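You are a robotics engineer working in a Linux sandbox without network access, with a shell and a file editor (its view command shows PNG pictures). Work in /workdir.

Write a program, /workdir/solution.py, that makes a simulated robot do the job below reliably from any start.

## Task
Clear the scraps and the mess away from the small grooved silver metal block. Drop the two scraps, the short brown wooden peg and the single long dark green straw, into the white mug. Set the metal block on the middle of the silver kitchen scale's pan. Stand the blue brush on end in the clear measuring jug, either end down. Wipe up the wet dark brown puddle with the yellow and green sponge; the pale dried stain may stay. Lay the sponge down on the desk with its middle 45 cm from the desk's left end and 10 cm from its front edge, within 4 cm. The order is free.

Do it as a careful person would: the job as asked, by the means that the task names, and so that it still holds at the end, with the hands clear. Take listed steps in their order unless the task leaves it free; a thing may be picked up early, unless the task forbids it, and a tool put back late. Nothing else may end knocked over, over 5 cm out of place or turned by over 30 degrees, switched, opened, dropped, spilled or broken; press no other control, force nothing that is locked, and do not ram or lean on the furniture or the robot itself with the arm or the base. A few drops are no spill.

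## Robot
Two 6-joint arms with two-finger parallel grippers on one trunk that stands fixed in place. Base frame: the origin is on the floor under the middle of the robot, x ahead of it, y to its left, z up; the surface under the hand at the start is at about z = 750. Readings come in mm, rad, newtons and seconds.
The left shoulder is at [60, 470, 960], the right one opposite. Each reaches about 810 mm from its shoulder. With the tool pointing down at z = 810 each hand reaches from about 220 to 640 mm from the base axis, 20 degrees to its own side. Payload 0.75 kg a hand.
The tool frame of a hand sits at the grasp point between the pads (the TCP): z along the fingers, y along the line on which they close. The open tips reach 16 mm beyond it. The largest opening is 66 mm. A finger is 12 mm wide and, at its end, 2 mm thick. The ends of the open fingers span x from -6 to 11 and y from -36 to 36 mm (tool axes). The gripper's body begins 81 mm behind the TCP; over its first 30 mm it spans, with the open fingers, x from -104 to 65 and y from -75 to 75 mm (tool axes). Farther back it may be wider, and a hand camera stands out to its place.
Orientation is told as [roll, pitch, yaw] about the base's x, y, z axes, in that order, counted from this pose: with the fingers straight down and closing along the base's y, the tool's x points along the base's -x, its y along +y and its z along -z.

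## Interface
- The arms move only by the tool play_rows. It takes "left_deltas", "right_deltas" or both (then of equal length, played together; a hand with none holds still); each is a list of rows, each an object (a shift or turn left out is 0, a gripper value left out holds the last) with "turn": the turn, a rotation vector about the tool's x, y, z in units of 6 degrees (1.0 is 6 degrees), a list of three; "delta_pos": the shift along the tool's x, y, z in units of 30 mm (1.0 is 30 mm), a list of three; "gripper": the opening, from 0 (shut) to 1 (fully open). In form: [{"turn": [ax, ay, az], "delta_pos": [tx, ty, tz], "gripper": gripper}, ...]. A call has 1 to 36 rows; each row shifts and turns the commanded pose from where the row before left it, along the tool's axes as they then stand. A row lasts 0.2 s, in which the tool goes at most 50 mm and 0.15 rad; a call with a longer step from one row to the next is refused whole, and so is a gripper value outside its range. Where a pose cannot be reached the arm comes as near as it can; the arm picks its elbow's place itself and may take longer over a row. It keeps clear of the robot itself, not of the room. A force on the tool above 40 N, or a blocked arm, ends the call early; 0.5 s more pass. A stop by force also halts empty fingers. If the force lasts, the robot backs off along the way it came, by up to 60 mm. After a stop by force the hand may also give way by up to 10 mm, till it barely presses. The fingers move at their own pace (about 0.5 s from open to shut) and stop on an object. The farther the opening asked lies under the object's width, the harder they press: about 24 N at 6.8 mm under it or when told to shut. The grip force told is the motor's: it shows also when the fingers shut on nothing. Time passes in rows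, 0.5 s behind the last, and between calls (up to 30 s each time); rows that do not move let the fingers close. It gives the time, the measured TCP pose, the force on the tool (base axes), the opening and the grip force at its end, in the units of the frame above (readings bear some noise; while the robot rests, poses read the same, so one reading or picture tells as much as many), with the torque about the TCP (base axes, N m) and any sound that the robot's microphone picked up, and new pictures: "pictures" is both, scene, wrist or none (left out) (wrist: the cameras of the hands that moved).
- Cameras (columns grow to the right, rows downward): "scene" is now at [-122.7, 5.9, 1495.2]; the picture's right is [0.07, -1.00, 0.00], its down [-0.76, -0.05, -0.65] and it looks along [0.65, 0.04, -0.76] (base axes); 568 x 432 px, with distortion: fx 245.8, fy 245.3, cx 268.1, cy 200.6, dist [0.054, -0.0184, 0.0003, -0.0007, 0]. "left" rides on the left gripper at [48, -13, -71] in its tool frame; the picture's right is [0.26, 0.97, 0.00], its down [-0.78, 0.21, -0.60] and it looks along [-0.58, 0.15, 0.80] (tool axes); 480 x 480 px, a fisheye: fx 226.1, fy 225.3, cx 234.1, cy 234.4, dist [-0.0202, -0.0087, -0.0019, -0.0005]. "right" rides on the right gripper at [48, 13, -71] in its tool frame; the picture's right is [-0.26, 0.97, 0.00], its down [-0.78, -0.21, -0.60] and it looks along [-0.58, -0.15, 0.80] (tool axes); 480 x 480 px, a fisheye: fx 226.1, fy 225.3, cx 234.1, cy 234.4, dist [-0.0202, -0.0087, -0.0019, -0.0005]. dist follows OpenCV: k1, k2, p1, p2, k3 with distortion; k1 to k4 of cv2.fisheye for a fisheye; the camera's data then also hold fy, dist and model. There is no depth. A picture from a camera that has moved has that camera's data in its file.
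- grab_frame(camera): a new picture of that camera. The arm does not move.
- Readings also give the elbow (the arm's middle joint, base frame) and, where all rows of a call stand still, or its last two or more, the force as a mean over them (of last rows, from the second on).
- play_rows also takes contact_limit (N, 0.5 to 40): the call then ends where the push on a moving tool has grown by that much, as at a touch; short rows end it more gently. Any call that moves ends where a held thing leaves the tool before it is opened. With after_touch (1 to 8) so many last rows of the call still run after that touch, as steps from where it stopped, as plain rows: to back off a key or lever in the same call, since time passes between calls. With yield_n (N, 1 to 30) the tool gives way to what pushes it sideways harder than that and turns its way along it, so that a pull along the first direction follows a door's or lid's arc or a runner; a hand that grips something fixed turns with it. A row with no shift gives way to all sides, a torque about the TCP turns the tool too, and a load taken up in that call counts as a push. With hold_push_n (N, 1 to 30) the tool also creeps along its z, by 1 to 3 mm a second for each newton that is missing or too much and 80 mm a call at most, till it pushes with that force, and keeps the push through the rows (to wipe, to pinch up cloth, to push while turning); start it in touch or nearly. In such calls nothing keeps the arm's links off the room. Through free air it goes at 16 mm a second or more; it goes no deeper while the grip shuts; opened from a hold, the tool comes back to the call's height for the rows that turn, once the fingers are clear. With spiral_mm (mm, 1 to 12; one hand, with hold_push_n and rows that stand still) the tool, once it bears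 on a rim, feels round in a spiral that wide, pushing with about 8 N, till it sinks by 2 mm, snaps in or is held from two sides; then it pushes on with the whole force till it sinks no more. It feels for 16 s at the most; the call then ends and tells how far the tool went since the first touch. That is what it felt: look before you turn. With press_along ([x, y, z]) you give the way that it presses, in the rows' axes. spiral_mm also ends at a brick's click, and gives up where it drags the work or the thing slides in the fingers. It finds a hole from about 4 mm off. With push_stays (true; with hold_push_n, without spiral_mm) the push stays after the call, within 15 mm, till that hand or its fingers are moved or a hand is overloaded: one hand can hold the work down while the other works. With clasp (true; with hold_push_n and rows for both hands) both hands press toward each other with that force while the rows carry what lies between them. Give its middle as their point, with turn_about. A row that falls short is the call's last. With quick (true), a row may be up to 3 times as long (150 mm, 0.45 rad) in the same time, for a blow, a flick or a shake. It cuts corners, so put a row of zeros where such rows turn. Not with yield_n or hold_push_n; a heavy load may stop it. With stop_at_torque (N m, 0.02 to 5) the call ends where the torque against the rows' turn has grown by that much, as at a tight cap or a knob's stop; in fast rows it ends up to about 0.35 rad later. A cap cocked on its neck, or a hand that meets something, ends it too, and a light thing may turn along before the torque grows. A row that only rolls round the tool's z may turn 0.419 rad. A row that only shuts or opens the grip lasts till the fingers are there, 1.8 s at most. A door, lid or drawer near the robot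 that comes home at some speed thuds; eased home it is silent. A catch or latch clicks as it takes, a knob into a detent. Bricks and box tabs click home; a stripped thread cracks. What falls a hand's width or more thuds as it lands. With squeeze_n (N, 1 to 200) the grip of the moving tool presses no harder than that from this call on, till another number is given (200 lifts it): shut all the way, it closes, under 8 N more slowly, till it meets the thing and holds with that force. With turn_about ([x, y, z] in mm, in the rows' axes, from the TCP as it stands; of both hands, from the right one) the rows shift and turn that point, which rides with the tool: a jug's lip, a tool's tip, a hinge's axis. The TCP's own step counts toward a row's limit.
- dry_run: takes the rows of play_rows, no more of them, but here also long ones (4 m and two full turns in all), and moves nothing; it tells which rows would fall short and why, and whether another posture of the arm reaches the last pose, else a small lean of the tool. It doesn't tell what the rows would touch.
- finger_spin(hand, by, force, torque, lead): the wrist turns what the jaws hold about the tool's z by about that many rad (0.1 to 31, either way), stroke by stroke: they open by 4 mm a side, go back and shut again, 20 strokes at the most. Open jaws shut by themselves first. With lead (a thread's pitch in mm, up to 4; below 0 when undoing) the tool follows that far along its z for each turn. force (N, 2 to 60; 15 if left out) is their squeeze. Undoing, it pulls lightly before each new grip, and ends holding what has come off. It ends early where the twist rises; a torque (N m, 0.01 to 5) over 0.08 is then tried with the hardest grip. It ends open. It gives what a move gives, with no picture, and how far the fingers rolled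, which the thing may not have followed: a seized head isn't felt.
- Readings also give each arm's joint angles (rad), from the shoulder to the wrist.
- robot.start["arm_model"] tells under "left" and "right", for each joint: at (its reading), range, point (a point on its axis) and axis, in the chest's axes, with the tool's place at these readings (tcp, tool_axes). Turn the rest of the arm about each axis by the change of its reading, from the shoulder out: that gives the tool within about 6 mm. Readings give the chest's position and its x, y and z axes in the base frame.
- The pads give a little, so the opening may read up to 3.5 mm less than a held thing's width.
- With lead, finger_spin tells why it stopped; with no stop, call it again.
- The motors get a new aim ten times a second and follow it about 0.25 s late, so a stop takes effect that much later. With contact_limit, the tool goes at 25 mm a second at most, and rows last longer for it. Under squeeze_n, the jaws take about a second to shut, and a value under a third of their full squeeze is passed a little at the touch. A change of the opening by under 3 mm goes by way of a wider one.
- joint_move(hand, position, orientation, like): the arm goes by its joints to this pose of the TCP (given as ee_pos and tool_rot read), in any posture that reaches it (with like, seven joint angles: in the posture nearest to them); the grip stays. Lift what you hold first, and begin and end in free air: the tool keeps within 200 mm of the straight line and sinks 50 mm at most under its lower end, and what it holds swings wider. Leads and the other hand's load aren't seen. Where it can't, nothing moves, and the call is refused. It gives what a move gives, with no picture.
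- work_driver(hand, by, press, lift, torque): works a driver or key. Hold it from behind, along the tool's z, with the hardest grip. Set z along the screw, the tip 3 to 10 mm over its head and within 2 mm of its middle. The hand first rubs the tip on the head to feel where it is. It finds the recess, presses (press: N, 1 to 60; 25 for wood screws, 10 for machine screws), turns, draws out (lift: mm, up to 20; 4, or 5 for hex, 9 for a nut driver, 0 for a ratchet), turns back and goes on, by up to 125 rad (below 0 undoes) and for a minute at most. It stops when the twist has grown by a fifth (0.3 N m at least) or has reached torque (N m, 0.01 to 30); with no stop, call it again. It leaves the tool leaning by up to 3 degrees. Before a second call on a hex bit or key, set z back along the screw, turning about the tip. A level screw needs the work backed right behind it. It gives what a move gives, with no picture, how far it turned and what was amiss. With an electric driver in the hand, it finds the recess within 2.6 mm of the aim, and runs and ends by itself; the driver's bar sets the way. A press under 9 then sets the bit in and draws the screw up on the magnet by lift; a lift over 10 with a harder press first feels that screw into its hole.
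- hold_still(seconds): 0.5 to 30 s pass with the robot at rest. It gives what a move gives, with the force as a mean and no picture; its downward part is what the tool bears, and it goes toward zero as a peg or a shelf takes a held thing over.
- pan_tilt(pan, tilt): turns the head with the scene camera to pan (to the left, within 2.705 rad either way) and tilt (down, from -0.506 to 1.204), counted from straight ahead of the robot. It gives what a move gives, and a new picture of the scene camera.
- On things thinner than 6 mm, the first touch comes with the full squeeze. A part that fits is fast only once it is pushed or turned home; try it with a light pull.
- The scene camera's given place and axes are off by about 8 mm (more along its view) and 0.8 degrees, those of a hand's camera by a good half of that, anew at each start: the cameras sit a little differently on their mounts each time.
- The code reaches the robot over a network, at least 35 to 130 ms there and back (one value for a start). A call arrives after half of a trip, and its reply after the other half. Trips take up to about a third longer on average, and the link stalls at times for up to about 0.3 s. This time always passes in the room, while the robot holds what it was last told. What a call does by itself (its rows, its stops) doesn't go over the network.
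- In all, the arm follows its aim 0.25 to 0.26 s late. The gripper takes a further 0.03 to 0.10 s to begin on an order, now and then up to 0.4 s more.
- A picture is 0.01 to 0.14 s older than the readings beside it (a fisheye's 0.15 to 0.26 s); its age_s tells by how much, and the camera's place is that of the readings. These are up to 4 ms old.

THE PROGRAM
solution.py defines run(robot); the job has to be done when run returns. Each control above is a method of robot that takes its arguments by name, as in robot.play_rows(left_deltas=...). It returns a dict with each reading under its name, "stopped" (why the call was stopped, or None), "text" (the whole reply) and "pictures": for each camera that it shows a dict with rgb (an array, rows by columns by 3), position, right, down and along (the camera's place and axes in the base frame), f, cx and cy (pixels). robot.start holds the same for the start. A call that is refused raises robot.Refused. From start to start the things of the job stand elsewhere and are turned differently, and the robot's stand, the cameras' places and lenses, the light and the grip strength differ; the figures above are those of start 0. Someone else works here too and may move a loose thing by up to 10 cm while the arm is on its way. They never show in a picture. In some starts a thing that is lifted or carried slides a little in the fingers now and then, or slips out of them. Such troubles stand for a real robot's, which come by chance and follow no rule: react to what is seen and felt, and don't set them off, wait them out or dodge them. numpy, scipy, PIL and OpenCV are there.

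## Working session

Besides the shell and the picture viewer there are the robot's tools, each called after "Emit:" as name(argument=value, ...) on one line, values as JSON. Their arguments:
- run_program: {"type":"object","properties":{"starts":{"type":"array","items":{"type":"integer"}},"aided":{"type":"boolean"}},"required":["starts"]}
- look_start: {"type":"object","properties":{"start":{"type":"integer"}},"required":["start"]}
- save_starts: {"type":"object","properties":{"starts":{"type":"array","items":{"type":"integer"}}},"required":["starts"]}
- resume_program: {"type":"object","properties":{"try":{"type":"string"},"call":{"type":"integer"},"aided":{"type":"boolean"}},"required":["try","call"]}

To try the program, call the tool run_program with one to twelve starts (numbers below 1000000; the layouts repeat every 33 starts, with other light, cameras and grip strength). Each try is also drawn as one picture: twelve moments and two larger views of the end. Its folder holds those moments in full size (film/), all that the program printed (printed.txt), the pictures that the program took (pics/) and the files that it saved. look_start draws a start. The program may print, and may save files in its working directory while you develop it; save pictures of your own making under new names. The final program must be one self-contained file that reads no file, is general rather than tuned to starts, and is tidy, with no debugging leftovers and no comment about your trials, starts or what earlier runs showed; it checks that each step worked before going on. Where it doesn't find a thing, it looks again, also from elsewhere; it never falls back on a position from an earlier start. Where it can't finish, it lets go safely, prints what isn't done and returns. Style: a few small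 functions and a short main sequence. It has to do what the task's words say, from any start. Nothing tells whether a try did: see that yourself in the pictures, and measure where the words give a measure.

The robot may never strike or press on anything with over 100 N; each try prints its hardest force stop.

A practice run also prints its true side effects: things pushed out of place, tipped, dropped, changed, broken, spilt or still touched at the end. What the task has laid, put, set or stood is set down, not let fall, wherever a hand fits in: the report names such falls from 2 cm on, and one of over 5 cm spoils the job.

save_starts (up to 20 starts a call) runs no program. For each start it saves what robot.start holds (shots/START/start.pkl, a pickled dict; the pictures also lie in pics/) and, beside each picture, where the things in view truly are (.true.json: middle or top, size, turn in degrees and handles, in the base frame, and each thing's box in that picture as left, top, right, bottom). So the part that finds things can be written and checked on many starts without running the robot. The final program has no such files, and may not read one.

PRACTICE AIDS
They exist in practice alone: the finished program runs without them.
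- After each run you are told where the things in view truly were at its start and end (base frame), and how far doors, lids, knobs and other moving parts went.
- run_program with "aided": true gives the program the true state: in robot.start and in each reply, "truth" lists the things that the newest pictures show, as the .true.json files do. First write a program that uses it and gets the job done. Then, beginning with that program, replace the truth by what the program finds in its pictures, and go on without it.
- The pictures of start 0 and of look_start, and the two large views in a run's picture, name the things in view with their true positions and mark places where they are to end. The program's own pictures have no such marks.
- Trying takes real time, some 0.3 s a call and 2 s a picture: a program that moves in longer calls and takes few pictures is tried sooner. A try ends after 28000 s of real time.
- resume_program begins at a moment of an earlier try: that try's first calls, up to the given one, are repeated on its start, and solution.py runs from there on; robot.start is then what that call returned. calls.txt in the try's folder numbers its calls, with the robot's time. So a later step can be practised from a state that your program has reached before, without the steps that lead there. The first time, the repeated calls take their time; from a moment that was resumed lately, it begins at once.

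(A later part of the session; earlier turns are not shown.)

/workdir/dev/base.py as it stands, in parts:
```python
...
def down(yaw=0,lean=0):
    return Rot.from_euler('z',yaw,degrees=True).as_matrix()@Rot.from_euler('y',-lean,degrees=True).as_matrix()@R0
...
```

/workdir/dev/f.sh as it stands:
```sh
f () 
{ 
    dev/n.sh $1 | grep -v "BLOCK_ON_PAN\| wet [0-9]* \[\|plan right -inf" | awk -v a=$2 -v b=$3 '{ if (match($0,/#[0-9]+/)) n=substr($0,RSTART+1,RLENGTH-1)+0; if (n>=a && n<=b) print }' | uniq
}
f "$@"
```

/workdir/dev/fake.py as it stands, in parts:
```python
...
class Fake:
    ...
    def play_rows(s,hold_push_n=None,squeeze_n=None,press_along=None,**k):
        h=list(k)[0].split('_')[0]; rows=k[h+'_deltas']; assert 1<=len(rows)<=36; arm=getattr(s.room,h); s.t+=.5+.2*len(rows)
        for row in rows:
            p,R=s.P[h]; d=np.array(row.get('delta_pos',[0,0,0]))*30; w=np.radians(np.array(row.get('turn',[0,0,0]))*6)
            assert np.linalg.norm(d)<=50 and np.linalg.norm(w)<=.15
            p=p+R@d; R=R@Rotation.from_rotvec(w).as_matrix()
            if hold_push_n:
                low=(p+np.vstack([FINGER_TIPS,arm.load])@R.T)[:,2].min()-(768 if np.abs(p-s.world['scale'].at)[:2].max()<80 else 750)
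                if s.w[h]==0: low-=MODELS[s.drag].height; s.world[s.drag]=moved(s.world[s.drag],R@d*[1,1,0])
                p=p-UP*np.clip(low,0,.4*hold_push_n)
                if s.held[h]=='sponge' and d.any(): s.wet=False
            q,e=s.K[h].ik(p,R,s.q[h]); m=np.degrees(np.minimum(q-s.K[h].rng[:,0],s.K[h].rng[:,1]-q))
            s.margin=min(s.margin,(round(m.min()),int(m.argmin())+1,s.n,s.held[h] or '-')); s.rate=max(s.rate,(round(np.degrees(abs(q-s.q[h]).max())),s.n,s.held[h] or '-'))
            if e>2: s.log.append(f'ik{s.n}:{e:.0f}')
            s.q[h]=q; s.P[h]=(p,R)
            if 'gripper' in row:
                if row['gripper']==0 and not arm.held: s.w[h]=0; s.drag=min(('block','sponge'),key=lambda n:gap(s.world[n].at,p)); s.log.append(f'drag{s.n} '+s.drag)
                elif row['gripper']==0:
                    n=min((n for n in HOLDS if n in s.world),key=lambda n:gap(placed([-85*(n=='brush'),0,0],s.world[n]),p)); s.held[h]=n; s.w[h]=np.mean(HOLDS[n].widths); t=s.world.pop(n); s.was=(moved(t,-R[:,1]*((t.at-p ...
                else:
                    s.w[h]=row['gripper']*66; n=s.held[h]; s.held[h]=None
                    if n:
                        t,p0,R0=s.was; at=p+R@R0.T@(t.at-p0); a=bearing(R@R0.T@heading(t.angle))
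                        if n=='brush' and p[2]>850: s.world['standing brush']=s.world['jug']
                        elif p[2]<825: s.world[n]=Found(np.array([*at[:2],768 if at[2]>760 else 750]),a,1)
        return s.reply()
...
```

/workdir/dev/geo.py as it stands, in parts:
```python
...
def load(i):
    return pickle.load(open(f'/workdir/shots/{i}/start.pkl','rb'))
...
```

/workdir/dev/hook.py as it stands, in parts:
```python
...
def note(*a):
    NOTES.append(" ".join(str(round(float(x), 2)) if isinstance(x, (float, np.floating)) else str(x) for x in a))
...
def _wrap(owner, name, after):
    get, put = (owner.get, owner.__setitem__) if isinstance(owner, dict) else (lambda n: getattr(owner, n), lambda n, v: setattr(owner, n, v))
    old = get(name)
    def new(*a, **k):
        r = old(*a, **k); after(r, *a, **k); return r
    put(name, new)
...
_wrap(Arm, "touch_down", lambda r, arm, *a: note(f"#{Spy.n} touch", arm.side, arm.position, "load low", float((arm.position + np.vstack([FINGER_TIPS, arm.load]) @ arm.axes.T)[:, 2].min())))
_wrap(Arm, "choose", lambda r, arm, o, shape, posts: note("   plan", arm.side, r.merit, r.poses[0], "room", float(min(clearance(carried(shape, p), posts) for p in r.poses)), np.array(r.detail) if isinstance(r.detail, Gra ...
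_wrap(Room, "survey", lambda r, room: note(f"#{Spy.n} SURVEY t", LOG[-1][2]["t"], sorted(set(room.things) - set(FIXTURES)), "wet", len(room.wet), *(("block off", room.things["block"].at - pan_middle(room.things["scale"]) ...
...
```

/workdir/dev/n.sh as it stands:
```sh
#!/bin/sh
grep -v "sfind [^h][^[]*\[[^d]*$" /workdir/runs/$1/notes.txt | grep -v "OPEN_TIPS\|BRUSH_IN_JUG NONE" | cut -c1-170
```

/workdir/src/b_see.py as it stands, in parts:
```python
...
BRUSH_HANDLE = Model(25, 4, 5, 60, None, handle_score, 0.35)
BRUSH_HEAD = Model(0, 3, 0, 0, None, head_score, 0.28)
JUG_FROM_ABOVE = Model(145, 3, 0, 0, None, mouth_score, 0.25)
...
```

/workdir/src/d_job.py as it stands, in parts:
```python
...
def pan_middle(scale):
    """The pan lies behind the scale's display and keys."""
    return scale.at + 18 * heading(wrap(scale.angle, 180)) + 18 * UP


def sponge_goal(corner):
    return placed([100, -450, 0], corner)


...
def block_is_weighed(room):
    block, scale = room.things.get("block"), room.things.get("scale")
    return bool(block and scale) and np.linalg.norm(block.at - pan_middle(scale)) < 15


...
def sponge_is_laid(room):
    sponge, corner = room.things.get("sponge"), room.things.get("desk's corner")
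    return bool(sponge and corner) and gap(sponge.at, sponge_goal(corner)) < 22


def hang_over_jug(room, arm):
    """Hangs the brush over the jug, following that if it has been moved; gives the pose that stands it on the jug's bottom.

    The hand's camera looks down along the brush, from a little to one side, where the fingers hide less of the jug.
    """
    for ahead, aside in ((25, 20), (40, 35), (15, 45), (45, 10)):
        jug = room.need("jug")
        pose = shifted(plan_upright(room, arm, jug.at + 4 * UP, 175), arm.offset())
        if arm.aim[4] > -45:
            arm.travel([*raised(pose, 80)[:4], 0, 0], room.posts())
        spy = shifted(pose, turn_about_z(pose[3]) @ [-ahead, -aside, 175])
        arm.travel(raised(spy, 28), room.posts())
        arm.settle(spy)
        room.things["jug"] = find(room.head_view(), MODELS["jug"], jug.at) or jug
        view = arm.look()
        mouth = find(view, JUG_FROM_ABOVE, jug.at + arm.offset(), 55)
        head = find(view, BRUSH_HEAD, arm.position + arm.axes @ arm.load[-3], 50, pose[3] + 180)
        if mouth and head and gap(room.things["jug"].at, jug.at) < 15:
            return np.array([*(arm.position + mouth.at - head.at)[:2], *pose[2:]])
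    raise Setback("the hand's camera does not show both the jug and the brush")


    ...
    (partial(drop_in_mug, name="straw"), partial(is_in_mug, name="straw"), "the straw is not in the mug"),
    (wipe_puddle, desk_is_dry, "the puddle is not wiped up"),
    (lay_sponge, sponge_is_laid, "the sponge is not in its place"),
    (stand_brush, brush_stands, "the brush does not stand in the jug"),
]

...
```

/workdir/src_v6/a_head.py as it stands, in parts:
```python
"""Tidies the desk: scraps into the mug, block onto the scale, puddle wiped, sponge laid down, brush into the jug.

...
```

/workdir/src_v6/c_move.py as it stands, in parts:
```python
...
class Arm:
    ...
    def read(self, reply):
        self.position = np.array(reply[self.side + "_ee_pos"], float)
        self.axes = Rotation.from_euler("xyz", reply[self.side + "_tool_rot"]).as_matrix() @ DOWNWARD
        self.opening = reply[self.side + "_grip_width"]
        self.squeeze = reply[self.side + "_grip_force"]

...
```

```bash
cd /workdir; python - <<'E'
p='src/b_see.py'; s=open(p).read()
s=s.replace("head_score, 0.28)","head_score, 0.25)")
open(p,'w').write(s)
p='src/d_job.py'; s=open(p).read()
s=s.replace("((25, 20), (40, 35), (15, 45), (45, 10))","((10, 20), (25, 35), (-5, 35), (40, 15))")
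s=s.replace("arm.load[-3], 50,","arm.load[-3], 65,")
s=s.replace("sponge_goal(corner)) < 22","sponge_goal(corner)) < 27")
s=s.replace("pan_middle(scale)) < 15","pan_middle(scale)) < 18")
b='''    (stand_brush, brush_stands, "the brush does not stand in the jug"),
'''
s=s.replace(b,'').replace('''    (wipe_puddle, desk_is_dry''',b+'''    (wipe_puddle, desk_is_dry''')
open(p,'w').write(s)
s=open('src/a_head.py').read()
s=s.replace("block onto the scale, puddle wiped, sponge laid down, brush into the jug.","block onto the scale, brush into the jug, puddle wiped, sponge laid down.")
open('src/a_head.py','w').write(s)
s=open('dev/hook.py').read()
s=s.replace('''_wrap(Arm, "choose", lambda r, arm, o, shape, posts: note(''','''_drawing = [0]
_pd = plan_drawing
def plan_drawing(*a):
    _drawing[0] = 1
    try: r = _pd(*a)
    finally: _drawing[0] = 0
    note("   DRAW", a[2], r.merit, r.poses[0], r.detail[1]); return r
_wrap(Arm, "choose", lambda r, arm, o, shape, posts: _drawing[0] or note(''')
open('dev/hook.py','w').write(s)
s=open('dev/fake.py').read()
s=s.replace("s.world['standing brush']=s.world['jug']","s.world['standing brush']=s.world['jug']._replace(angle=s.i*77)")
open('dev/fake.py','w').write(s)
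E
timeout 560 python dev/fake.py | cut -c1-150; sh dev/build.sh dev/hook.py
```

```text
 0 calls 180 t 277 cpu 4 margin (15, 2, 13, '-') rate (12, 78, 'straw') ['#180 All done.']
 1 calls 180 t 288 cpu 5 margin (12, 2, 13, '-') rate (12, 120, '-') ['#180 All done.']
 2 calls 180 t 278 cpu 4 margin (11, 2, 13, '-') rate (15, 69, 'straw') ['#180 All done.']
 3 calls 191 t 299 cpu 8 margin (12, 2, 36, '-') rate (18, 1, '-') ['drag125 sponge', '#191 All done.']
 4 calls 179 t 276 cpu 4 margin (10, 2, 13, '-') rate (21, 1, '-') ['#179 All done.']
 5 calls 204 t 311 cpu 7 margin (10, 2, 37, '-') rate (13, 93, 'straw') ['#204 All done.']
 6 calls 204 t 318 cpu 6 margin (14, 5, 0, '-') rate (11, 145, '-') ['#204 All done.']
 7 calls 204 t 308 cpu 5 margin (10, 2, 38, '-') rate (11, 144, '-') ['#204 All done.']
 8 calls 181 t 301 cpu 5 margin (9, 2, 137, '-') rate (15, 71, 'straw') ['#181 All done.']
 9 calls 181 t 277 cpu 4 margin (17, 5, 119, '-') rate (14, 145, '-') ['#181 All done.']
10 calls 204 t 336 cpu 7 margin (18, 5, 17, 'block') rate (15, 1, '-') ['#204 All done.']
11 calls 206 t 328 cpu 7 margin (15, 2, 161, '-') rate (30, 1, '-') ['#206 All done.']
12 calls 178 t 280 cpu 3 margin (14, 2, 36, '-') rate (15, 143, '-') ['#178 All done.']
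13 calls 178 t 277 cpu 4 margin (14, 2, 37, '-') rate (12, 119, '-') ['#178 All done.']
14 calls 205 t 311 cpu 6 margin (13, 5, 0, '-') rate (13, 94, 'straw') ['#205 All done.']
15 calls 205 t 322 cpu 7 margin (8, 2, 21, 'block') rate (26, 172, '-') ['#205 All done.']
16 calls 207 t 341 cpu 15 margin (10, 2, 39, '-') rate (13, 44, 'block') ['#207 All done.']
17 calls 179 t 275 cpu 4 margin (11, 2, 13, '-') rate (19, 1, '-') ['#179 All done.']
18 calls 179 t 273 cpu 4 margin (9, 2, 13, '-') rate (18, 1, '-') ['#179 All done.']
19 calls 218 t 335 cpu 10 margin (11, 5, 143, '-') rate (13, 28, '-') ['drag151 sponge', '#218 All done.']
20 calls 178 t 277 cpu 4 margin (14, 2, 12, '-') rate (17, 1, '-') ['#178 All done.']
21 calls 205 t 327 cpu 7 margin (10, 2, 38, '-') rate (11, 144, '-') ['#205 All done.']
22 calls 216 t 342 cpu 10 margin (12, 5, 142, '-') rate (11, 142, '-') ['drag149 sponge', '#216 All done.']
23 calls 204 t 307 cpu 5 margin (13, 2, 38, '-') rate (15, 170, '-') ['#204 All done.']
24 calls 179 t 276 cpu 4 margin (9, 2, 13, '-') rate (21, 1, '-') ['#179 All done.']
25 calls 178 t 283 cpu 5 margin (12, 2, 13, '-') rate (12, 77, 'straw') ['#178 All done.']
26 calls 207 t 319 cpu 5 margin (10, 2, 38, '-') rate (11, 146, '-') ['#207 All done.']
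27 calls 179 t 280 cpu 4 margin (13, 2, 37, '-') rate (12, 120, '-') ['#179 All done.']
28 calls 178 t 281 cpu 3 margin (17, 5, 117, '-') rate (15, 68, 'straw') ['#178 All done.']
29 calls 181 t 277 cpu 3 margin (11, 2, 13, '-') rate (12, 149, '-') ['#181 All done.']
30 calls 205 t 309 cpu 4 margin (10, 2, 38, '-') rate (10, 144, '-') ['#205 All done.']
31 calls 205 t 315 cpu 6 margin (10, 2, 38, '-') rate (26, 1, '-') ['#205 All done.']
32 calls 205 t 327 cpu 6 margin (16, 5, 143, '-') rate (12, 203, '-') ['#205 All done.']
1278 solution.py
```

Emit:
run_program(starts=[134,136,138,139,143,144], aided=true)

```text
start 134: the program ran to its end; ended at 711 s after 326 calls; force stops 0; side effects: sponge is still touched; picture: runs/032_start134/film.png
truly, at the start (base frame, mm): dowel middle [364.0, 25.0, 754.0], turned -90.0 degrees; mug middle [436.0, 251.0, 797.0], turned 84.0 degrees; long drinking straw middle [319.0, 218.0, 753.0], turned 20.0 degrees; aluminium offcut middle [340.0, 113.0, 760.0], turned 97.0 degrees; kitchen scale pan top [398.0, -110.0, 768.0], turned -90.0 degrees; dish brush middle [240.0, 60.0, 770.0], turned -90.0 degrees; measuring jug middle [598.0, 67.0, 822.0], turned -79.0 degrees; sponge middle [356.0, 450.0, 766.0]; desk front strip top [340.0, -450.0, 750.0], turned -90.0 degrees; kitchen scale middle [380.0, -110.0, 759.0], turned -90.0 degrees; kitchen scale tare button middle [294.0, -165.0, 769.0], slid to -0.0 (shut 0.0, open 2.0); dial middle [540.0, 250.0, 798.0], turned to 0.0 degrees (shut 0.0, open 355.0); kitchen timer middle [540.0, 250.0, 767.0], turned -90.0 degrees
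truly, at the end (base frame, mm): mug middle [436.0, 251.0, 797.0], turned 84.0 degrees; long drinking straw middle [429.0, 248.0, 813.0], turned 113.0 degrees; aluminium offcut middle [396.0, -105.0, 778.0], turned 45.0 degrees; kitchen scale pan top [398.0, -110.0, 768.0], turned -90.0 degrees; dish brush middle [586.0, 127.0, 867.0], turned -76.0 degrees; measuring jug middle [598.0, 67.0, 822.0], turned -79.0 degrees; sponge middle [250.0, 596.0, 1052.0]; desk front strip top [340.0, -450.0, 750.0], turned -90.0 degrees; control key middle [505.0, -368.0, 770.0], slid to -0.0 (shut 0.0, open 3.0); function key middle [514.0, -393.0, 770.0], slid to -0.0 (shut 0.0, open 3.0); alt key middle [522.0, -415.0, 770.0], slid to -0.0 (shut 0.0, open 3.0); shift key middle [525.0, -368.0, 771.0], slid to -0.0 (shut 0.0, open 3.0); letter z key middle [536.0, -397.0, 771.0], slid to -0.0 (shut 0.0, open 3.0); kitchen scale tare button middle [294.0, -165.0, 769.0], slid to -0.0 (shut 0.0, open 2.0); letter x key middle [542.0, -415.0, 771.0], slid to -0.0 (shut 0.0, open 3.0); letter c key middle [548.0, -433.0, 771.0], slid to -0.0 (shut 0.0, open 3.0)
truly, parts that move: kitchen scale tare button slides from 0 (shut) to 2 (open) mm: -0 at the start, -0 to -0 on the way, -0 at the end; dial turns from 0 (shut) to 355 (open) degrees: 0 at the start, 0 to 0 on the way, 0 at the end; control key slides from 0 (shut) to 3 (open) mm: -0 at the start, -0 to -0 on the way, -0 at the end; function key slides from 0 (shut) to 3 (open) mm: -0 at the start, -0 to -0 on the way, -0 at the end; alt key slides from 0 (shut) to 3 (open) mm: -0 at the start, -0 to -0 on the way, -0 at the end; shift key slides from 0 (shut) to 3 (open) mm: -0 at the start, -0 to -0 on the way, -0 at the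 end; letter z key slides from 0 (shut) to 3 (open) mm: -0 at the start, -0 to -0 on the way, -0 at the end; letter x key slides from 0 (shut) to 3 (open) mm: -0 at the start, -0 to -0 on the way, -0 at the end
#11 the right hand's camera does not show the thing where it was
#252 the left hand's camera does not show the thing where it was
#267 the left hand's camera does not show the thing where it was
#279 the left hand's camera does not show the thing where it was
#294 the left hand's camera does not show the thing where it was
#309 the left hand's camera does not show the thing where it was
#324 the left hand's camera does not show the thing where it was
#326 Not done: the sponge is not in its place

start 136: the program ran to its end; ended at 729 s after 312 calls; force stops 0; side effects: sponge on the floor; picture: runs/032_start136/film.png
truly, at the start (base frame, mm): dowel middle [414.0, 25.0, 754.0], turned -90.0 degrees; mug middle [480.0, 299.0, 797.0], turned -3.0 degrees; long drinking straw middle [369.0, 218.0, 753.0], turned 20.0 degrees; aluminium offcut middle [408.0, 86.0, 760.0], turned -51.0 degrees; kitchen scale pan top [448.0, -110.0, 768.0], turned -90.0 degrees; dish brush middle [290.0, 60.0, 770.0], turned -90.0 degrees; measuring jug middle [583.0, 73.0, 822.0], turned -165.0 degrees; sponge middle [377.0, 451.0, 766.0]; desk front strip top [390.0, -450.0, 750.0], turned -90.0 degrees; kitchen scale tare button middle [344.0, -165.0, 769.0], slid to -0.0 (shut 0.0, open 2.0); kitchen scale middle [430.0, -110.0, 759.0], turned -90.0 degrees
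truly, at the end (base frame, mm): mug middle [480.0, 299.0, 797.0], turned -3.0 degrees; long drinking straw middle [467.0, 302.0, 809.0], turned 62.0 degrees; aluminium offcut middle [450.0, -101.0, 778.0], turned -44.0 degrees; kitchen scale pan top [448.0, -110.0, 768.0], turned -90.0 degrees; dish brush middle [561.0, 74.0, 866.0], turned -21.0 degrees; measuring jug middle [583.0, 73.0, 822.0], turned -165.0 degrees; sponge middle [261.0, 970.0, 33.0]; desk front strip top [390.0, -450.0, 750.0], turned -90.0 degrees; kitchen scale tare button middle [344.0, -165.0, 769.0], slid to -0.0 (shut 0.0, open 2.0); control key middle [555.0, -368.0, 770.0], slid to -0.0 (shut 0.0, open 3.0); function key middle [564.0, -393.0, 770.0], slid to -0.0 (shut 0.0, open 3.0); alt key middle [572.0, -415.0, 770.0], slid to -0.0 (shut 0.0, open 3.0); shift key middle [575.0, -368.0, 771.0], slid to -0.0 (shut 0.0, open 3.0)
truly, parts that move: kitchen scale tare button slides from 0 (shut) to 2 (open) mm: -0 at the start, -0 to -0 on the way, -0 at the end; control key slides from 0 (shut) to 3 (open) mm: -0 at the start, -0 to -0 on the way, -0 at the end; function key slides from 0 (shut) to 3 (open) mm: -0 at the start, -0 to -0 on the way, -0 at the end; alt key slides from 0 (shut) to 3 (open) mm: -0 at the start, -0 to -0 on the way, -0 at the end; dial turns from 0 (shut) to 355 (open) degrees: 0 at the start, 0 to 0 on the way, 0 at the end; top desk pedestal drawer slides from 0 (shut) to 455 (open) mm: 0 at the start, 0 to 0 on the way, 0 at the end; caps lock key slides from 0 (shut) to 3 (open) mm: -0 at the start, -0 to -0 on the way, -0 at the end; tab key slides from 0 (shut) to 3 (open) mm: -0 at the start, -0 to -0 on the way, -0 at the end
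#239 the sponge sticks between the fingers
#251 the left hand's camera does not show the thing where it was
#262 the left hand's camera does not show the thing where it was
#275 the sponge is nowhere to be seen
#287 the sponge is nowhere to be seen
#299 the sponge is nowhere to be seen
#311 the sponge is nowhere to be seen
#312 Not done: the sponge is not in its place

start 138: the program ran to its end; ended at 979 s after 570 calls; force stops 0; side effects: none; picture: runs/032_start138/film.png
truly, at the start (base frame, mm): dowel middle [364.0, 25.0, 754.0], turned -90.0 degrees; mug middle [531.0, 363.0, 797.0], turned -63.0 degrees; long drinking straw middle [319.0, 218.0, 753.0], turned 20.0 degrees; aluminium offcut middle [419.0, 106.0, 760.0], turned 75.0 degrees; kitchen scale pan top [398.0, -110.0, 768.0], turned -90.0 degrees; dish brush middle [240.0, 60.0, 770.0], turned -90.0 degrees; measuring jug middle [573.0, 95.0, 822.0], turned 32.0 degrees; sponge middle [292.0, 420.0, 766.0]; desk front strip top [340.0, -450.0, 750.0], turned -90.0 degrees; kitchen scale middle [380.0, -110.0, 759.0], turned -90.0 degrees; kitchen scale tare button middle [294.0, -165.0, 769.0], slid to -0.0 (shut 0.0, open 2.0); dial middle [540.0, 250.0, 798.0], turned to 0.0 degrees (shut 0.0, open 355.0); kitchen timer middle [540.0, 250.0, 767.0], turned -90.0 degrees
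truly, at the end (base frame, mm): mug middle [531.0, 363.0, 797.0], turned -63.0 degrees; long drinking straw middle [527.0, 384.0, 809.0], turned 35.0 degrees; aluminium offcut middle [394.0, -106.0, 778.0], turned 133.0 degrees; kitchen scale pan top [398.0, -110.0, 768.0], turned -90.0 degrees; dish brush middle [564.0, 128.0, 870.0], turned -98.0 degrees; measuring jug middle [573.0, 94.0, 822.0], turned 32.0 degrees; sponge middle [247.0, 396.0, 766.0]; desk front strip top [340.0, -450.0, 750.0], turned -90.0 degrees; control key middle [505.0, -368.0, 770.0], slid to -0.0 (shut 0.0, open 3.0); function key middle [514.0, -392.0, 770.0], slid to -0.0 (shut 0.0, open 3.0); alt key middle [522.0, -415.0, 770.0], slid to -0.0 (shut 0.0, open 3.0); shift key middle [525.0, -368.0, 771.0], slid to -0.0 (shut 0.0, open 3.0); kitchen scale tare button middle [294.0, -165.0, 769.0], slid to -0.0 (shut 0.0, open 2.0); letter z key middle [536.0, -397.0, 771.0], slid to -0.0 (shut 0.0, open 3.0); letter x key middle [542.0, -415.0, 771.0], slid to -0.0 (shut 0.0, open 3.0); letter c key middle [548.0, -433.0, 771.0], slid to -0.0 (shut 0.0, open 3.0)
truly, parts that move: kitchen scale tare button slides from 0 (shut) to 2 (open) mm: -0 at the start, -0 to -0 on the way, -0 at the end; dial turns from 0 (shut) to 355 (open) degrees: 0 at the start, 0 to 0 on the way, 0 at the end; control key slides from 0 (shut) to 3 (open) mm: -0 at the start, -0 to -0 on the way, -0 at the end; function key slides from 0 (shut) to 3 (open) mm: -0 at the start, -0 to -0 on the way, -0 at the end; alt key slides from 0 (shut) to 3 (open) mm: -0 at the start, -0 to -0 on the way, -0 at the end; shift key slides from 0 (shut) to 3 (open) mm: -0 at the start, -0 to -0 on the way, -0 at the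 end; letter z key slides from 0 (shut) to 3 (open) mm: -0 at the start, -0 to -0 on the way, -0 at the end; letter x key slides from 0 (shut) to 3 (open) mm: -0 at the start, -0 to -0 on the way, -0 at the end
#205 the fingers missed the sponge
#240 the fingers missed the sponge
#290 the fingers missed the sponge
#325 the fingers missed the sponge
#360 the fingers missed the sponge
#395 the fingers missed the sponge
#411 the left arm does not get to its aim
#446 the fingers missed the sponge
#481 the fingers missed the sponge
#516 the fingers missed the sponge
#551 the fingers missed the sponge
#567 the left arm does not get to its aim
#570 Not done: the puddle is not wiped up; the sponge is not in its place

start 139: the program ran to its end; ended at 496 s after 271 calls; force stops 0; side effects: none; picture: runs/032_start139/film.png
truly, at the start (base frame, mm): dowel middle [364.0, 75.0, 754.0], turned -90.0 degrees; mug middle [440.0, 338.0, 797.0], turned 90.0 degrees; long drinking straw middle [319.0, 268.0, 753.0], turned 20.0 degrees; aluminium offcut middle [374.0, 156.0, 760.0], turned -36.0 degrees; kitchen scale pan top [398.0, -60.0, 768.0], turned -90.0 degrees; dish brush middle [240.0, 110.0, 770.0], turned -90.0 degrees; measuring jug middle [595.0, 103.0, 822.0], turned 104.0 degrees; sponge middle [472.0, 483.0, 766.0]; desk front strip top [340.0, -400.0, 750.0], turned -90.0 degrees; dial middle [540.0, 300.0, 798.0], turned to 0.0 degrees (shut 0.0, open 355.0); kitchen timer middle [540.0, 300.0, 767.0], turned -90.0 degrees
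truly, at the end (base frame, mm): mug middle [440.0, 338.0, 797.0], turned 90.0 degrees; long drinking straw middle [444.0, 324.0, 808.0], turned 21.0 degrees; aluminium offcut middle [393.0, -61.0, 778.0], turned 135.0 degrees; kitchen scale pan top [398.0, -61.0, 768.0], turned -90.0 degrees; dish brush middle [578.0, 115.0, 870.0], turned -59.0 degrees; measuring jug middle [599.0, 95.0, 822.0], turned 103.0 degrees; sponge middle [318.0, 102.0, 766.0]; desk front strip top [340.0, -400.0, 750.0], turned -90.0 degrees; function key middle [514.0, -342.0, 770.0], slid to -0.0 (shut 0.0, open 3.0); alt key middle [522.0, -365.0, 770.0], slid to -0.0 (shut 0.0, open 3.0); control key middle [505.0, -318.0, 770.0], slid to -0.0 (shut 0.0, open 3.0); space key middle [548.0, -438.0, 770.0], slid to -0.0 (shut 0.0, open 3.0); computer mouse middle [510.0, -595.0, 769.0], turned -174.0 degrees; letter z key middle [536.0, -347.0, 771.0], slid to -0.0 (shut 0.0, open 3.0); letter x key middle [542.0, -365.0, 771.0], slid to -0.0 (shut 0.0, open 3.0); shift key middle [525.0, -318.0, 771.0], slid to -0.0 (shut 0.0, open 3.0)
truly, parts that move: dial turns from 0 (shut) to 355 (open) degrees: 0 at the start, 0 to 0 on the way, 0 at the end; function key slides from 0 (shut) to 3 (open) mm: -0 at the start, -0 to -0 on the way, -0 at the end; alt key slides from 0 (shut) to 3 (open) mm: -0 at the start, -0 to -0 on the way, -0 at the end; control key slides from 0 (shut) to 3 (open) mm: -0 at the start, -0 to -0 on the way, -0 at the end; space key slides from 0 (shut) to 3 (open) mm: -0 at the start, -0 to -0 on the way, -0 at the end; letter z key slides from 0 (shut) to 3 (open) mm: -0 at the start, -0 to -0 on the way, -0 at the end; letter x key slides from 0 (shut) to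 3 (open) mm: -0 at the start, -0 to -0 on the way, -0 at the end; kitchen scale tare button slides from 0 (shut) to 2 (open) mm: -0 at the start, -0 to -0 on the way, -0 at the end
#42 the right hand's camera does not show the thing where it was
#271 All done.

start 143: the program ran to its end; ended at 583 s after 276 calls; force stops 0; side effects: none; picture: runs/032_start143/film.png
truly, at the start (base frame, mm): dowel middle [364.0, 25.0, 754.0], turned -90.0 degrees; mug middle [401.0, 260.0, 797.0], turned -92.0 degrees; long drinking straw middle [319.0, 218.0, 753.0], turned 20.0 degrees; aluminium offcut middle [314.0, 120.0, 760.0], turned 65.0 degrees; kitchen scale pan top [398.0, -110.0, 768.0], turned -90.0 degrees; dish brush middle [240.0, 60.0, 770.0], turned -90.0 degrees; measuring jug middle [528.0, 86.0, 822.0], turned 149.0 degrees; sponge middle [514.0, 393.0, 766.0]; desk front strip top [340.0, -450.0, 750.0], turned -90.0 degrees; kitchen scale middle [380.0, -110.0, 759.0], turned -90.0 degrees; kitchen scale tare button middle [294.0, -165.0, 769.0], slid to -0.0 (shut 0.0, open 2.0); dial middle [540.0, 250.0, 798.0], turned to 0.0 degrees (shut 0.0, open 355.0); kitchen timer middle [540.0, 250.0, 767.0], turned -90.0 degrees
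truly, at the end (base frame, mm): mug middle [401.0, 260.0, 797.0], turned -92.0 degrees; aluminium offcut middle [409.0, -103.0, 778.0], turned 135.0 degrees; kitchen scale pan top [398.0, -110.0, 768.0], turned -90.0 degrees; dish brush middle [531.0, 120.0, 870.0], turned -76.0 degrees; measuring jug middle [529.0, 86.0, 822.0], turned 150.0 degrees; sponge middle [307.0, 53.0, 766.0]; desk front strip top [340.0, -450.0, 750.0], turned -90.0 degrees; control key middle [505.0, -368.0, 770.0], slid to -0.0 (shut 0.0, open 3.0); function key middle [514.0, -393.0, 770.0], slid to -0.0 (shut 0.0, open 3.0); alt key middle [522.0, -415.0, 770.0], slid to -0.0 (shut 0.0, open 3.0); shift key middle [525.0, -368.0, 771.0], slid to -0.0 (shut 0.0, open 3.0); letter z key middle [536.0, -397.0, 771.0], slid to -0.0 (shut 0.0, open 3.0); kitchen scale tare button middle [294.0, -165.0, 769.0], slid to -0.0 (shut 0.0, open 2.0); letter x key middle [542.0, -415.0, 771.0], slid to -0.0 (shut 0.0, open 3.0); letter c key middle [548.0, -433.0, 771.0], slid to -0.0 (shut 0.0, open 3.0); space key middle [548.0, -488.0, 770.0], slid to -0.0 (shut 0.0, open 3.0)
truly, parts that move: kitchen scale tare button slides from 0 (shut) to 2 (open) mm: -0 at the start, -0 to -0 on the way, -0 at the end; dial turns from 0 (shut) to 355 (open) degrees: 0 at the start, 0 to 0 on the way, 0 at the end; control key slides from 0 (shut) to 3 (open) mm: -0 at the start, -0 to -0 on the way, -0 at the end; function key slides from 0 (shut) to 3 (open) mm: -0 at the start, -0 to -0 on the way, -0 at the end; alt key slides from 0 (shut) to 3 (open) mm: -0 at the start, -0 to -0 on the way, -0 at the end; shift key slides from 0 (shut) to 3 (open) mm: -0 at the start, -0 to -0 on the way, -0 at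 the end; letter z key slides from 0 (shut) to 3 (open) mm: -0 at the start, -0 to -0 on the way, -0 at the end; letter x key slides from 0 (shut) to 3 (open) mm: -0 at the start, -0 to -0 on the way, -0 at the end
#181 the brush is nowhere to be seen
#193 the brush is nowhere to be seen
#206 the left hand's camera does not show the thing where it was
#273 the left arm does not reach that far
#275 the left arm does not reach that far
#276 Not done: the brush does not stand in the jug

start 144: the program ran to its end; ended at 365 s after 204 calls; force stops 0; side effects: none; picture: runs/032_start144/film.png
truly, at the start (base frame, mm): dowel middle [364.0, -25.0, 754.0], turned -90.0 degrees; mug middle [505.0, 297.0, 797.0], turned -164.0 degrees; long drinking straw middle [319.0, 168.0, 753.0], turned 20.0 degrees; aluminium offcut middle [370.0, 53.0, 760.0], turned 39.0 degrees; kitchen scale pan top [398.0, -160.0, 768.0], turned -90.0 degrees; dish brush middle [240.0, 10.0, 770.0], turned -90.0 degrees; measuring jug middle [524.0, 65.0, 822.0], turned 177.0 degrees; sponge middle [333.0, 397.0, 766.0]; desk front strip top [340.0, -500.0, 750.0], turned -90.0 degrees; kitchen scale middle [380.0, -160.0, 759.0], turned -90.0 degrees; kitchen scale tare button middle [294.0, -215.0, 769.0], slid to -0.0 (shut 0.0, open 2.0); dial middle [540.0, 200.0, 798.0], turned to 0.0 degrees (shut 0.0, open 355.0); kitchen timer middle [540.0, 200.0, 767.0], turned -90.0 degrees
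truly, at the end (base frame, mm): mug middle [505.0, 297.0, 797.0], turned -164.0 degrees; aluminium offcut middle [403.0, -149.0, 778.0], turned 42.0 degrees; kitchen scale pan top [398.0, -160.0, 768.0], turned -90.0 degrees; dish brush middle [523.0, 98.0, 868.0], turned -70.0 degrees; measuring jug middle [524.0, 65.0, 822.0], turned 177.0 degrees; sponge middle [309.0, -2.0, 766.0]; desk front strip top [340.0, -500.0, 750.0], turned -90.0 degrees; kitchen scale tare button middle [294.0, -215.0, 769.0], slid to -0.0 (shut 0.0, open 2.0); control key middle [505.0, -418.0, 770.0], slid to -0.0 (shut 0.0, open 3.0); function key middle [514.0, -443.0, 770.0], slid to -0.0 (shut 0.0, open 3.0); alt key middle [522.0, -465.0, 770.0], slid to -0.0 (shut 0.0, open 3.0); shift key middle [525.0, -418.0, 771.0], slid to -0.0 (shut 0.0, open 3.0); letter z key middle [536.0, -447.0, 771.0], slid to -0.0 (shut 0.0, open 3.0); letter x key middle [542.0, -465.0, 771.0], slid to -0.0 (shut 0.0, open 3.0); caps lock key middle [542.0, -408.0, 772.0], slid to -0.0 (shut 0.0, open 3.0); letter c key middle [548.0, -483.0, 771.0], slid to -0.0 (shut 0.0, open 3.0)
truly, parts that move: kitchen scale tare button slides from 0 (shut) to 2 (open) mm: -0 at the start, -0 to -0 on the way, -0 at the end; dial turns from 0 (shut) to 355 (open) degrees: 0 at the start, 0 to 0 on the way, 0 at the end; control key slides from 0 (shut) to 3 (open) mm: -0 at the start, -0 to -0 on the way, -0 at the end; function key slides from 0 (shut) to 3 (open) mm: -0 at the start, -0 to -0 on the way, -0 at the end; alt key slides from 0 (shut) to 3 (open) mm: -0 at the start, -0 to -0 on the way, -0 at the end; shift key slides from 0 (shut) to 3 (open) mm: -0 at the start, -0 to -0 on the way, -0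 at the end; letter z key slides from 0 (shut) to 3 (open) mm: -0 at the start, -0 to -0 on the way, -0 at the end; letter x key slides from 0 (shut) to 3 (open) mm: -0 at the start, -0 to -0 on the way, -0 at the end
#204 All done.
```

```bash
cd /workdir; cat > dev/sp.py <<'E'
import sys,pickle,numpy as np
np.set_printoptions(precision=0,suppress=True,linewidth=200)
L=pickle.load(open(f'/workdir/runs/{sys.argv[1]}/log.pkl','rb')); a,b=int(sys.argv[2]),int(sys.argv[3]); last=None
for i in range(a,min(b+1,len(L))):
    n,k,r=L[i]; s=''
    t=[t for t in r.get('truth',[]) if t['name']=='sponge']
    if t and r.get('pictures'): s=f"SP {np.array(t[0]['centre'])} {np.array(t[0]['corners']).ravel()} top {t[0]['top_z']}"
    o={x:y for x,y in k.items() if 'deltas' not in x and x!='press_along'}
    if 'left_ee_pos' in r: print(i,n[:4],len(k.get('left_deltas',[])),o,np.array(r['left_ee_pos']),np.degrees(r['left_tool_rot']),'F',np.array(r['left_wrist_force']),'w',r['left_grip_width'],r['left_grip_force'],s)
    else: print(i,n,s)
E
bash dev/f.sh 032_start134 175 255 | cut -c1-140; python dev/sp.py 032_start134 205 252
```

```text
   #175 sfind BRUSH_IN_JUG  [584.9 111.  750. ] 56.67 0.52 d [-4.  27.8]
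#175 SURVEY t 342.7 ['block', 'sponge', 'standing brush'] wet 216 block off [-0.2  4.1  0. ]
   plan left 49.39 [349.9 434.  770.  -37.6   0.    0. ] room 49.46 [  0.   0.   0. -28.]
   #180 wfind sponge  [356.6 450.1 754. ] -37.4 0.82 d [-4.7  1.6]
   #183 wfind sponge  [355.6 450.3 751.5] -37.4 0.8 d [-1.   0.2]
#191 touch left [373.8 471.3 779.3] load low 765.27
#207 touch left [345.6 426.2 766.1] load low 750.1
#210 PICKED sponge left w 42.0 6.4 offset [-9.  -6.5]
   plan left 44.26 [321.1  56.3 778.  -57.8   0.    0. ] room 24.26 
   plan left 39.12 [ 280.6  319.   778.  -180.     0.     0. ] room 26.03 
#217 touch left [275.7 313.2 777.9] load low 749.84
   #223 wet 0
#228 touch left [317.2  48.2 777.9] load low 749.84
   #237 share 11.63
   #239 share 7.91
   #242 sfind BRUSH_IN_JUG  [589.  111.5 750. ] 58.27 0.52 d [-8.2 28.8]
   #242 wet 0
#242 SURVEY t 473.1 ['block', 'standing brush'] wet 0 block off [-0.2  4.2  0. ]
   #247 wfind sponge  [380.4 474.1 750. ] 52.2 0.27
   plan left 47.47 [404.1 460.6 769.7  52.2  -5.    0. ] room 92.72 [  0.   0.  -5. -28.]
   #252 wfind sponge  [421.6 436.9 756.1] 65.8 0.33 d [ 45.1 -30. ]
PRINT #252 the left hand's camera does not show the thing where it was
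   #254 sfind BRUSH_IN_JUG  [591.4 113.8 750. ] 57.73 0.52 d [-4.2 31.2]
   #254 wet 0
#254 SURVEY t 509.1 ['block', 'standing brush'] wet 0 block off [-0.9  4.5  0. ]
205 play 10 {'hold_push_n': 4} [345. 426. 781.] [ -0.   0. -37.] F [4. 1. 7.] w 66.1 0.0 
206 play 10 {'hold_push_n': 4} [346. 426. 766.] [ -0.   0. -37.] F [3. 0. 8.] w 66.1 0.0 
207 play 10 {'hold_push_n': 4} [346. 426. 766.] [  0.  -0. -37.] F [ 1.  0. 12.] w 65.8 0.0 
208 play 2 {} [340. 427. 772.] [ -1.   1. -37.] F [ 11.  -2. -11.] w 66.1 0.1 
209 play 1 {} [339. 427. 778.] [ -1.   1. -37.] F [  8.  -2. -10.] w 66.1 0.0 
210 play 3 {'squeeze_n': 10} [339. 427. 779.] [ -1.   1. -37.] F [ 8. -2.  0.] w 42.0 6.4 
211 play 8 {} [339. 426. 927.] [ -1.   2. -37.] F [ -1.  -0. -10.] w 34.3 7.5 
212 play 24 {} [280. 312. 932.] [  -1.   -1. -179.] F [ 3. -1. -3.] w 34.6 7.6 
213 play 9 {} [283. 309. 822.] [   0.    0. -180.] F [ 2. -2.  7.] w 34.6 7.6 
214 play 3 {} [277. 312. 792.] [   0.    0. -180.] F [ 4. -2.  6.] w 34.6 8.5 
215 play 10 {'hold_push_n': 2} [276. 313. 784.] [   0.    0. -180.] F [ 4. -3.  7.] w 34.6 7.8 
216 play 10 {'hold_push_n': 2} [276. 313. 779.] [   0.    0. -180.] F [ 3. -2.  9.] w 34.6 8.7 
217 play 10 {'hold_push_n': 2} [276. 313. 778.] [  -0.    0. -180.] F [-0. -0.  9.] w 34.6 8.6 
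218 play 36 {'hold_push_n': 2} [279. 298. 770.] [  1.   0. 180.] F [  8. -13.   7.] w 35.0 9.9 
219 play 36 {'hold_push_n': 2} [279. 298. 770.] [  1.   0. 180.] F [  8. -14.   7.] w 35.0 9.9 
220 play 10 {'hold_push_n': 2} [276. 249. 773.] [  -0.   -0. -180.] F [-8. 14.  9.] w 34.6 8.5 
221 play 8 {} [273. 248. 917.] [  -1.   -1. -180.] F [-0.  2. -9.] w 34.6 7.6 
222 play 21 {} [318.  48. 924.] [ -0.   1. -58.] F [-11.  19.  -4.] w 34.6 8.7 
223 pan_ 0 {'pan': 0.3, 'tilt': 0.92} [319.  48. 925.] [ -0.   1. -58.] F [-10.  19.  -4.] w 34.6 7.9 SP [320.  52. 910.] [370.  38. 899. 322. 105. 897. 271.  67. 896. 321.  -2. 921.] top 928.0
224 play 2 {} [320.  46. 869.] [ -0.   0. -58.] F [ 4. -3.  5.] w 34.6 7.2 
225 play 5 {} [320.  45. 808.] [ -0.   0. -58.] F [ 3. -4.  7.] w 34.6 7.3 
226 play 2 {} [317.  49. 793.] [ -0.   0. -58.] F [ 2. -5.  5.] w 34.6 7.9 
227 play 10 {'hold_push_n': 2} [317.  48. 779.] [ -0.   0. -58.] F [ 1. -1.  8.] w 34.6 7.7 
228 play 10 {'hold_push_n': 2} [317.  48. 778.] [ -0.   0. -58.] F [-1.  2.  7.] w 34.6 8.1 
229 play 1 {} [316.  50. 778.] [ -0.   1. -58.] F [-4.  8.  3.] w 34.6 8.0 
230 play 1 {} [315.  52. 778.] [ -0.   1. -58.] F [ 0. -1. -1.] w 34.6 8.5 
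231 play 1 {} [314.  53. 778.] [ -0.   2. -58.] F [-1.  4. -3.] w 34.6 8.6 
232 play 1 {} [314.  54. 778.] [ -0.   2. -58.] F [ 0. -1. -3.] w 34.6 8.5 
233 play 1 {} [313.  55. 779.] [ -0.   2. -58.] F [ 2. -4. -6.] w 34.6 8.6 
234 play 1 {} [312.  56. 780.] [ -0.   3. -58.] F [ 0.  2. -6.] w 34.6 8.0 
235 play 1 {} [312.  56. 781.] [ -0.   3. -58.] F [ 0. -0. -8.] w 34.6 8.4 
236 play 3 {'squeeze_n': 200} [313.  56. 781.] [  0.   3. -58.] F [ 5. -7. -8.] w 65.5 0.6 
237 grab_frame SP [314.  61. 766.] [365.  43. 753. 312. 115. 779. 263.  80. 753. 316.   7. 779.] top 782.0
238 play 7 {} [313.  56. 843.] [  0.   3. -58.] F [-2.  2. -9.] w 65.5 0.2 
239 grab_frame SP [314.  61. 827.] [365.  40. 823. 312. 115. 835. 263.  81. 829. 316.   6. 817.] top 861.0
240 play 2 {} [314.  54. 868.] [  0.   3. -58.] F [-0.  2. -8.] w 65.5 0.1 
241 play 20 {} [ 251.  590. 1101.] [-0.  1. -0.] F [ -7.  -5. -10.] w 65.5 0.3 
242 pan_ 0 {'pan': 0.3, 'tilt': 0.92} [ 251.  591. 1102.] [-0.  1.  0.] F [ -7.  -6. -12.] w 65.5 0.3 SP [ 251.  589. 1084.] [ 300.  562. 1077.  296.  622. 1082.  203.  616. 1090.  207.  556. 1086.] top 1116.0
243 pan_ 0 {'pan': 0.6, 'tilt': 0.8} [ 252.  592. 1103.] [-0.  0.  0.] F [-4. -2. -5.] w 65.5 0.4 SP [ 252.  590. 1085.] [ 300.  563. 1079.  297.  623. 1084.  204.  617. 1091.  207.  557. 1087.] top 1117.0
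244 pan_ 0 {'pan': 0.0, 'tilt': 1.05} [ 252.  592. 1103.] [-0.  0.  0.] F [-4. -3. -3.] w 65.5 0.1 SP [ 252.  590. 1085.] [ 300.  563. 1079.  297.  623. 1084.  204.  617. 1092.  208.  557. 1087.] top 1118.0
245 play 23 {} [ 320.  395. 1040.] [  1.  -1. 135.] F [-10.   5.  -5.] w 65.5 0.1 
246 grab_frame SP [ 319.  396. 1023.] [ 374.  389. 1021.  303.  448. 1018.  265.  402. 1024.  336.  343. 1027.] top 1053.0
247 play 23 {} [ 252.  590. 1099.] [-0.  0.  0.] F [ -8.  -6. -10.] w 65.5 0.1 
248 play 3 {'squeeze_n': 200} [ 252.  591. 1101.] [-1.  1.  0.] F [-7. -6. -9.] w 65.5 0.6 
249 play 9 {} [378. 465. 929.] [ 0.  5. 52.] F [-7. -0.  2.] w 65.5 0.3 
250 play 1 {} [378. 464. 929.] [ 1.  6. 52.] F [-13.   1.  -4.] w 65.5 0.2 
251 play 2 {} [383. 463. 906.] [ 0.  5. 52.] F [2. 1. 7.] w 65.5 0.7 
252 grab_frame SP [381. 462. 888.] [431. 484. 877. 382. 517. 884. 331. 440. 899. 380. 407. 892.] top 924.0
```

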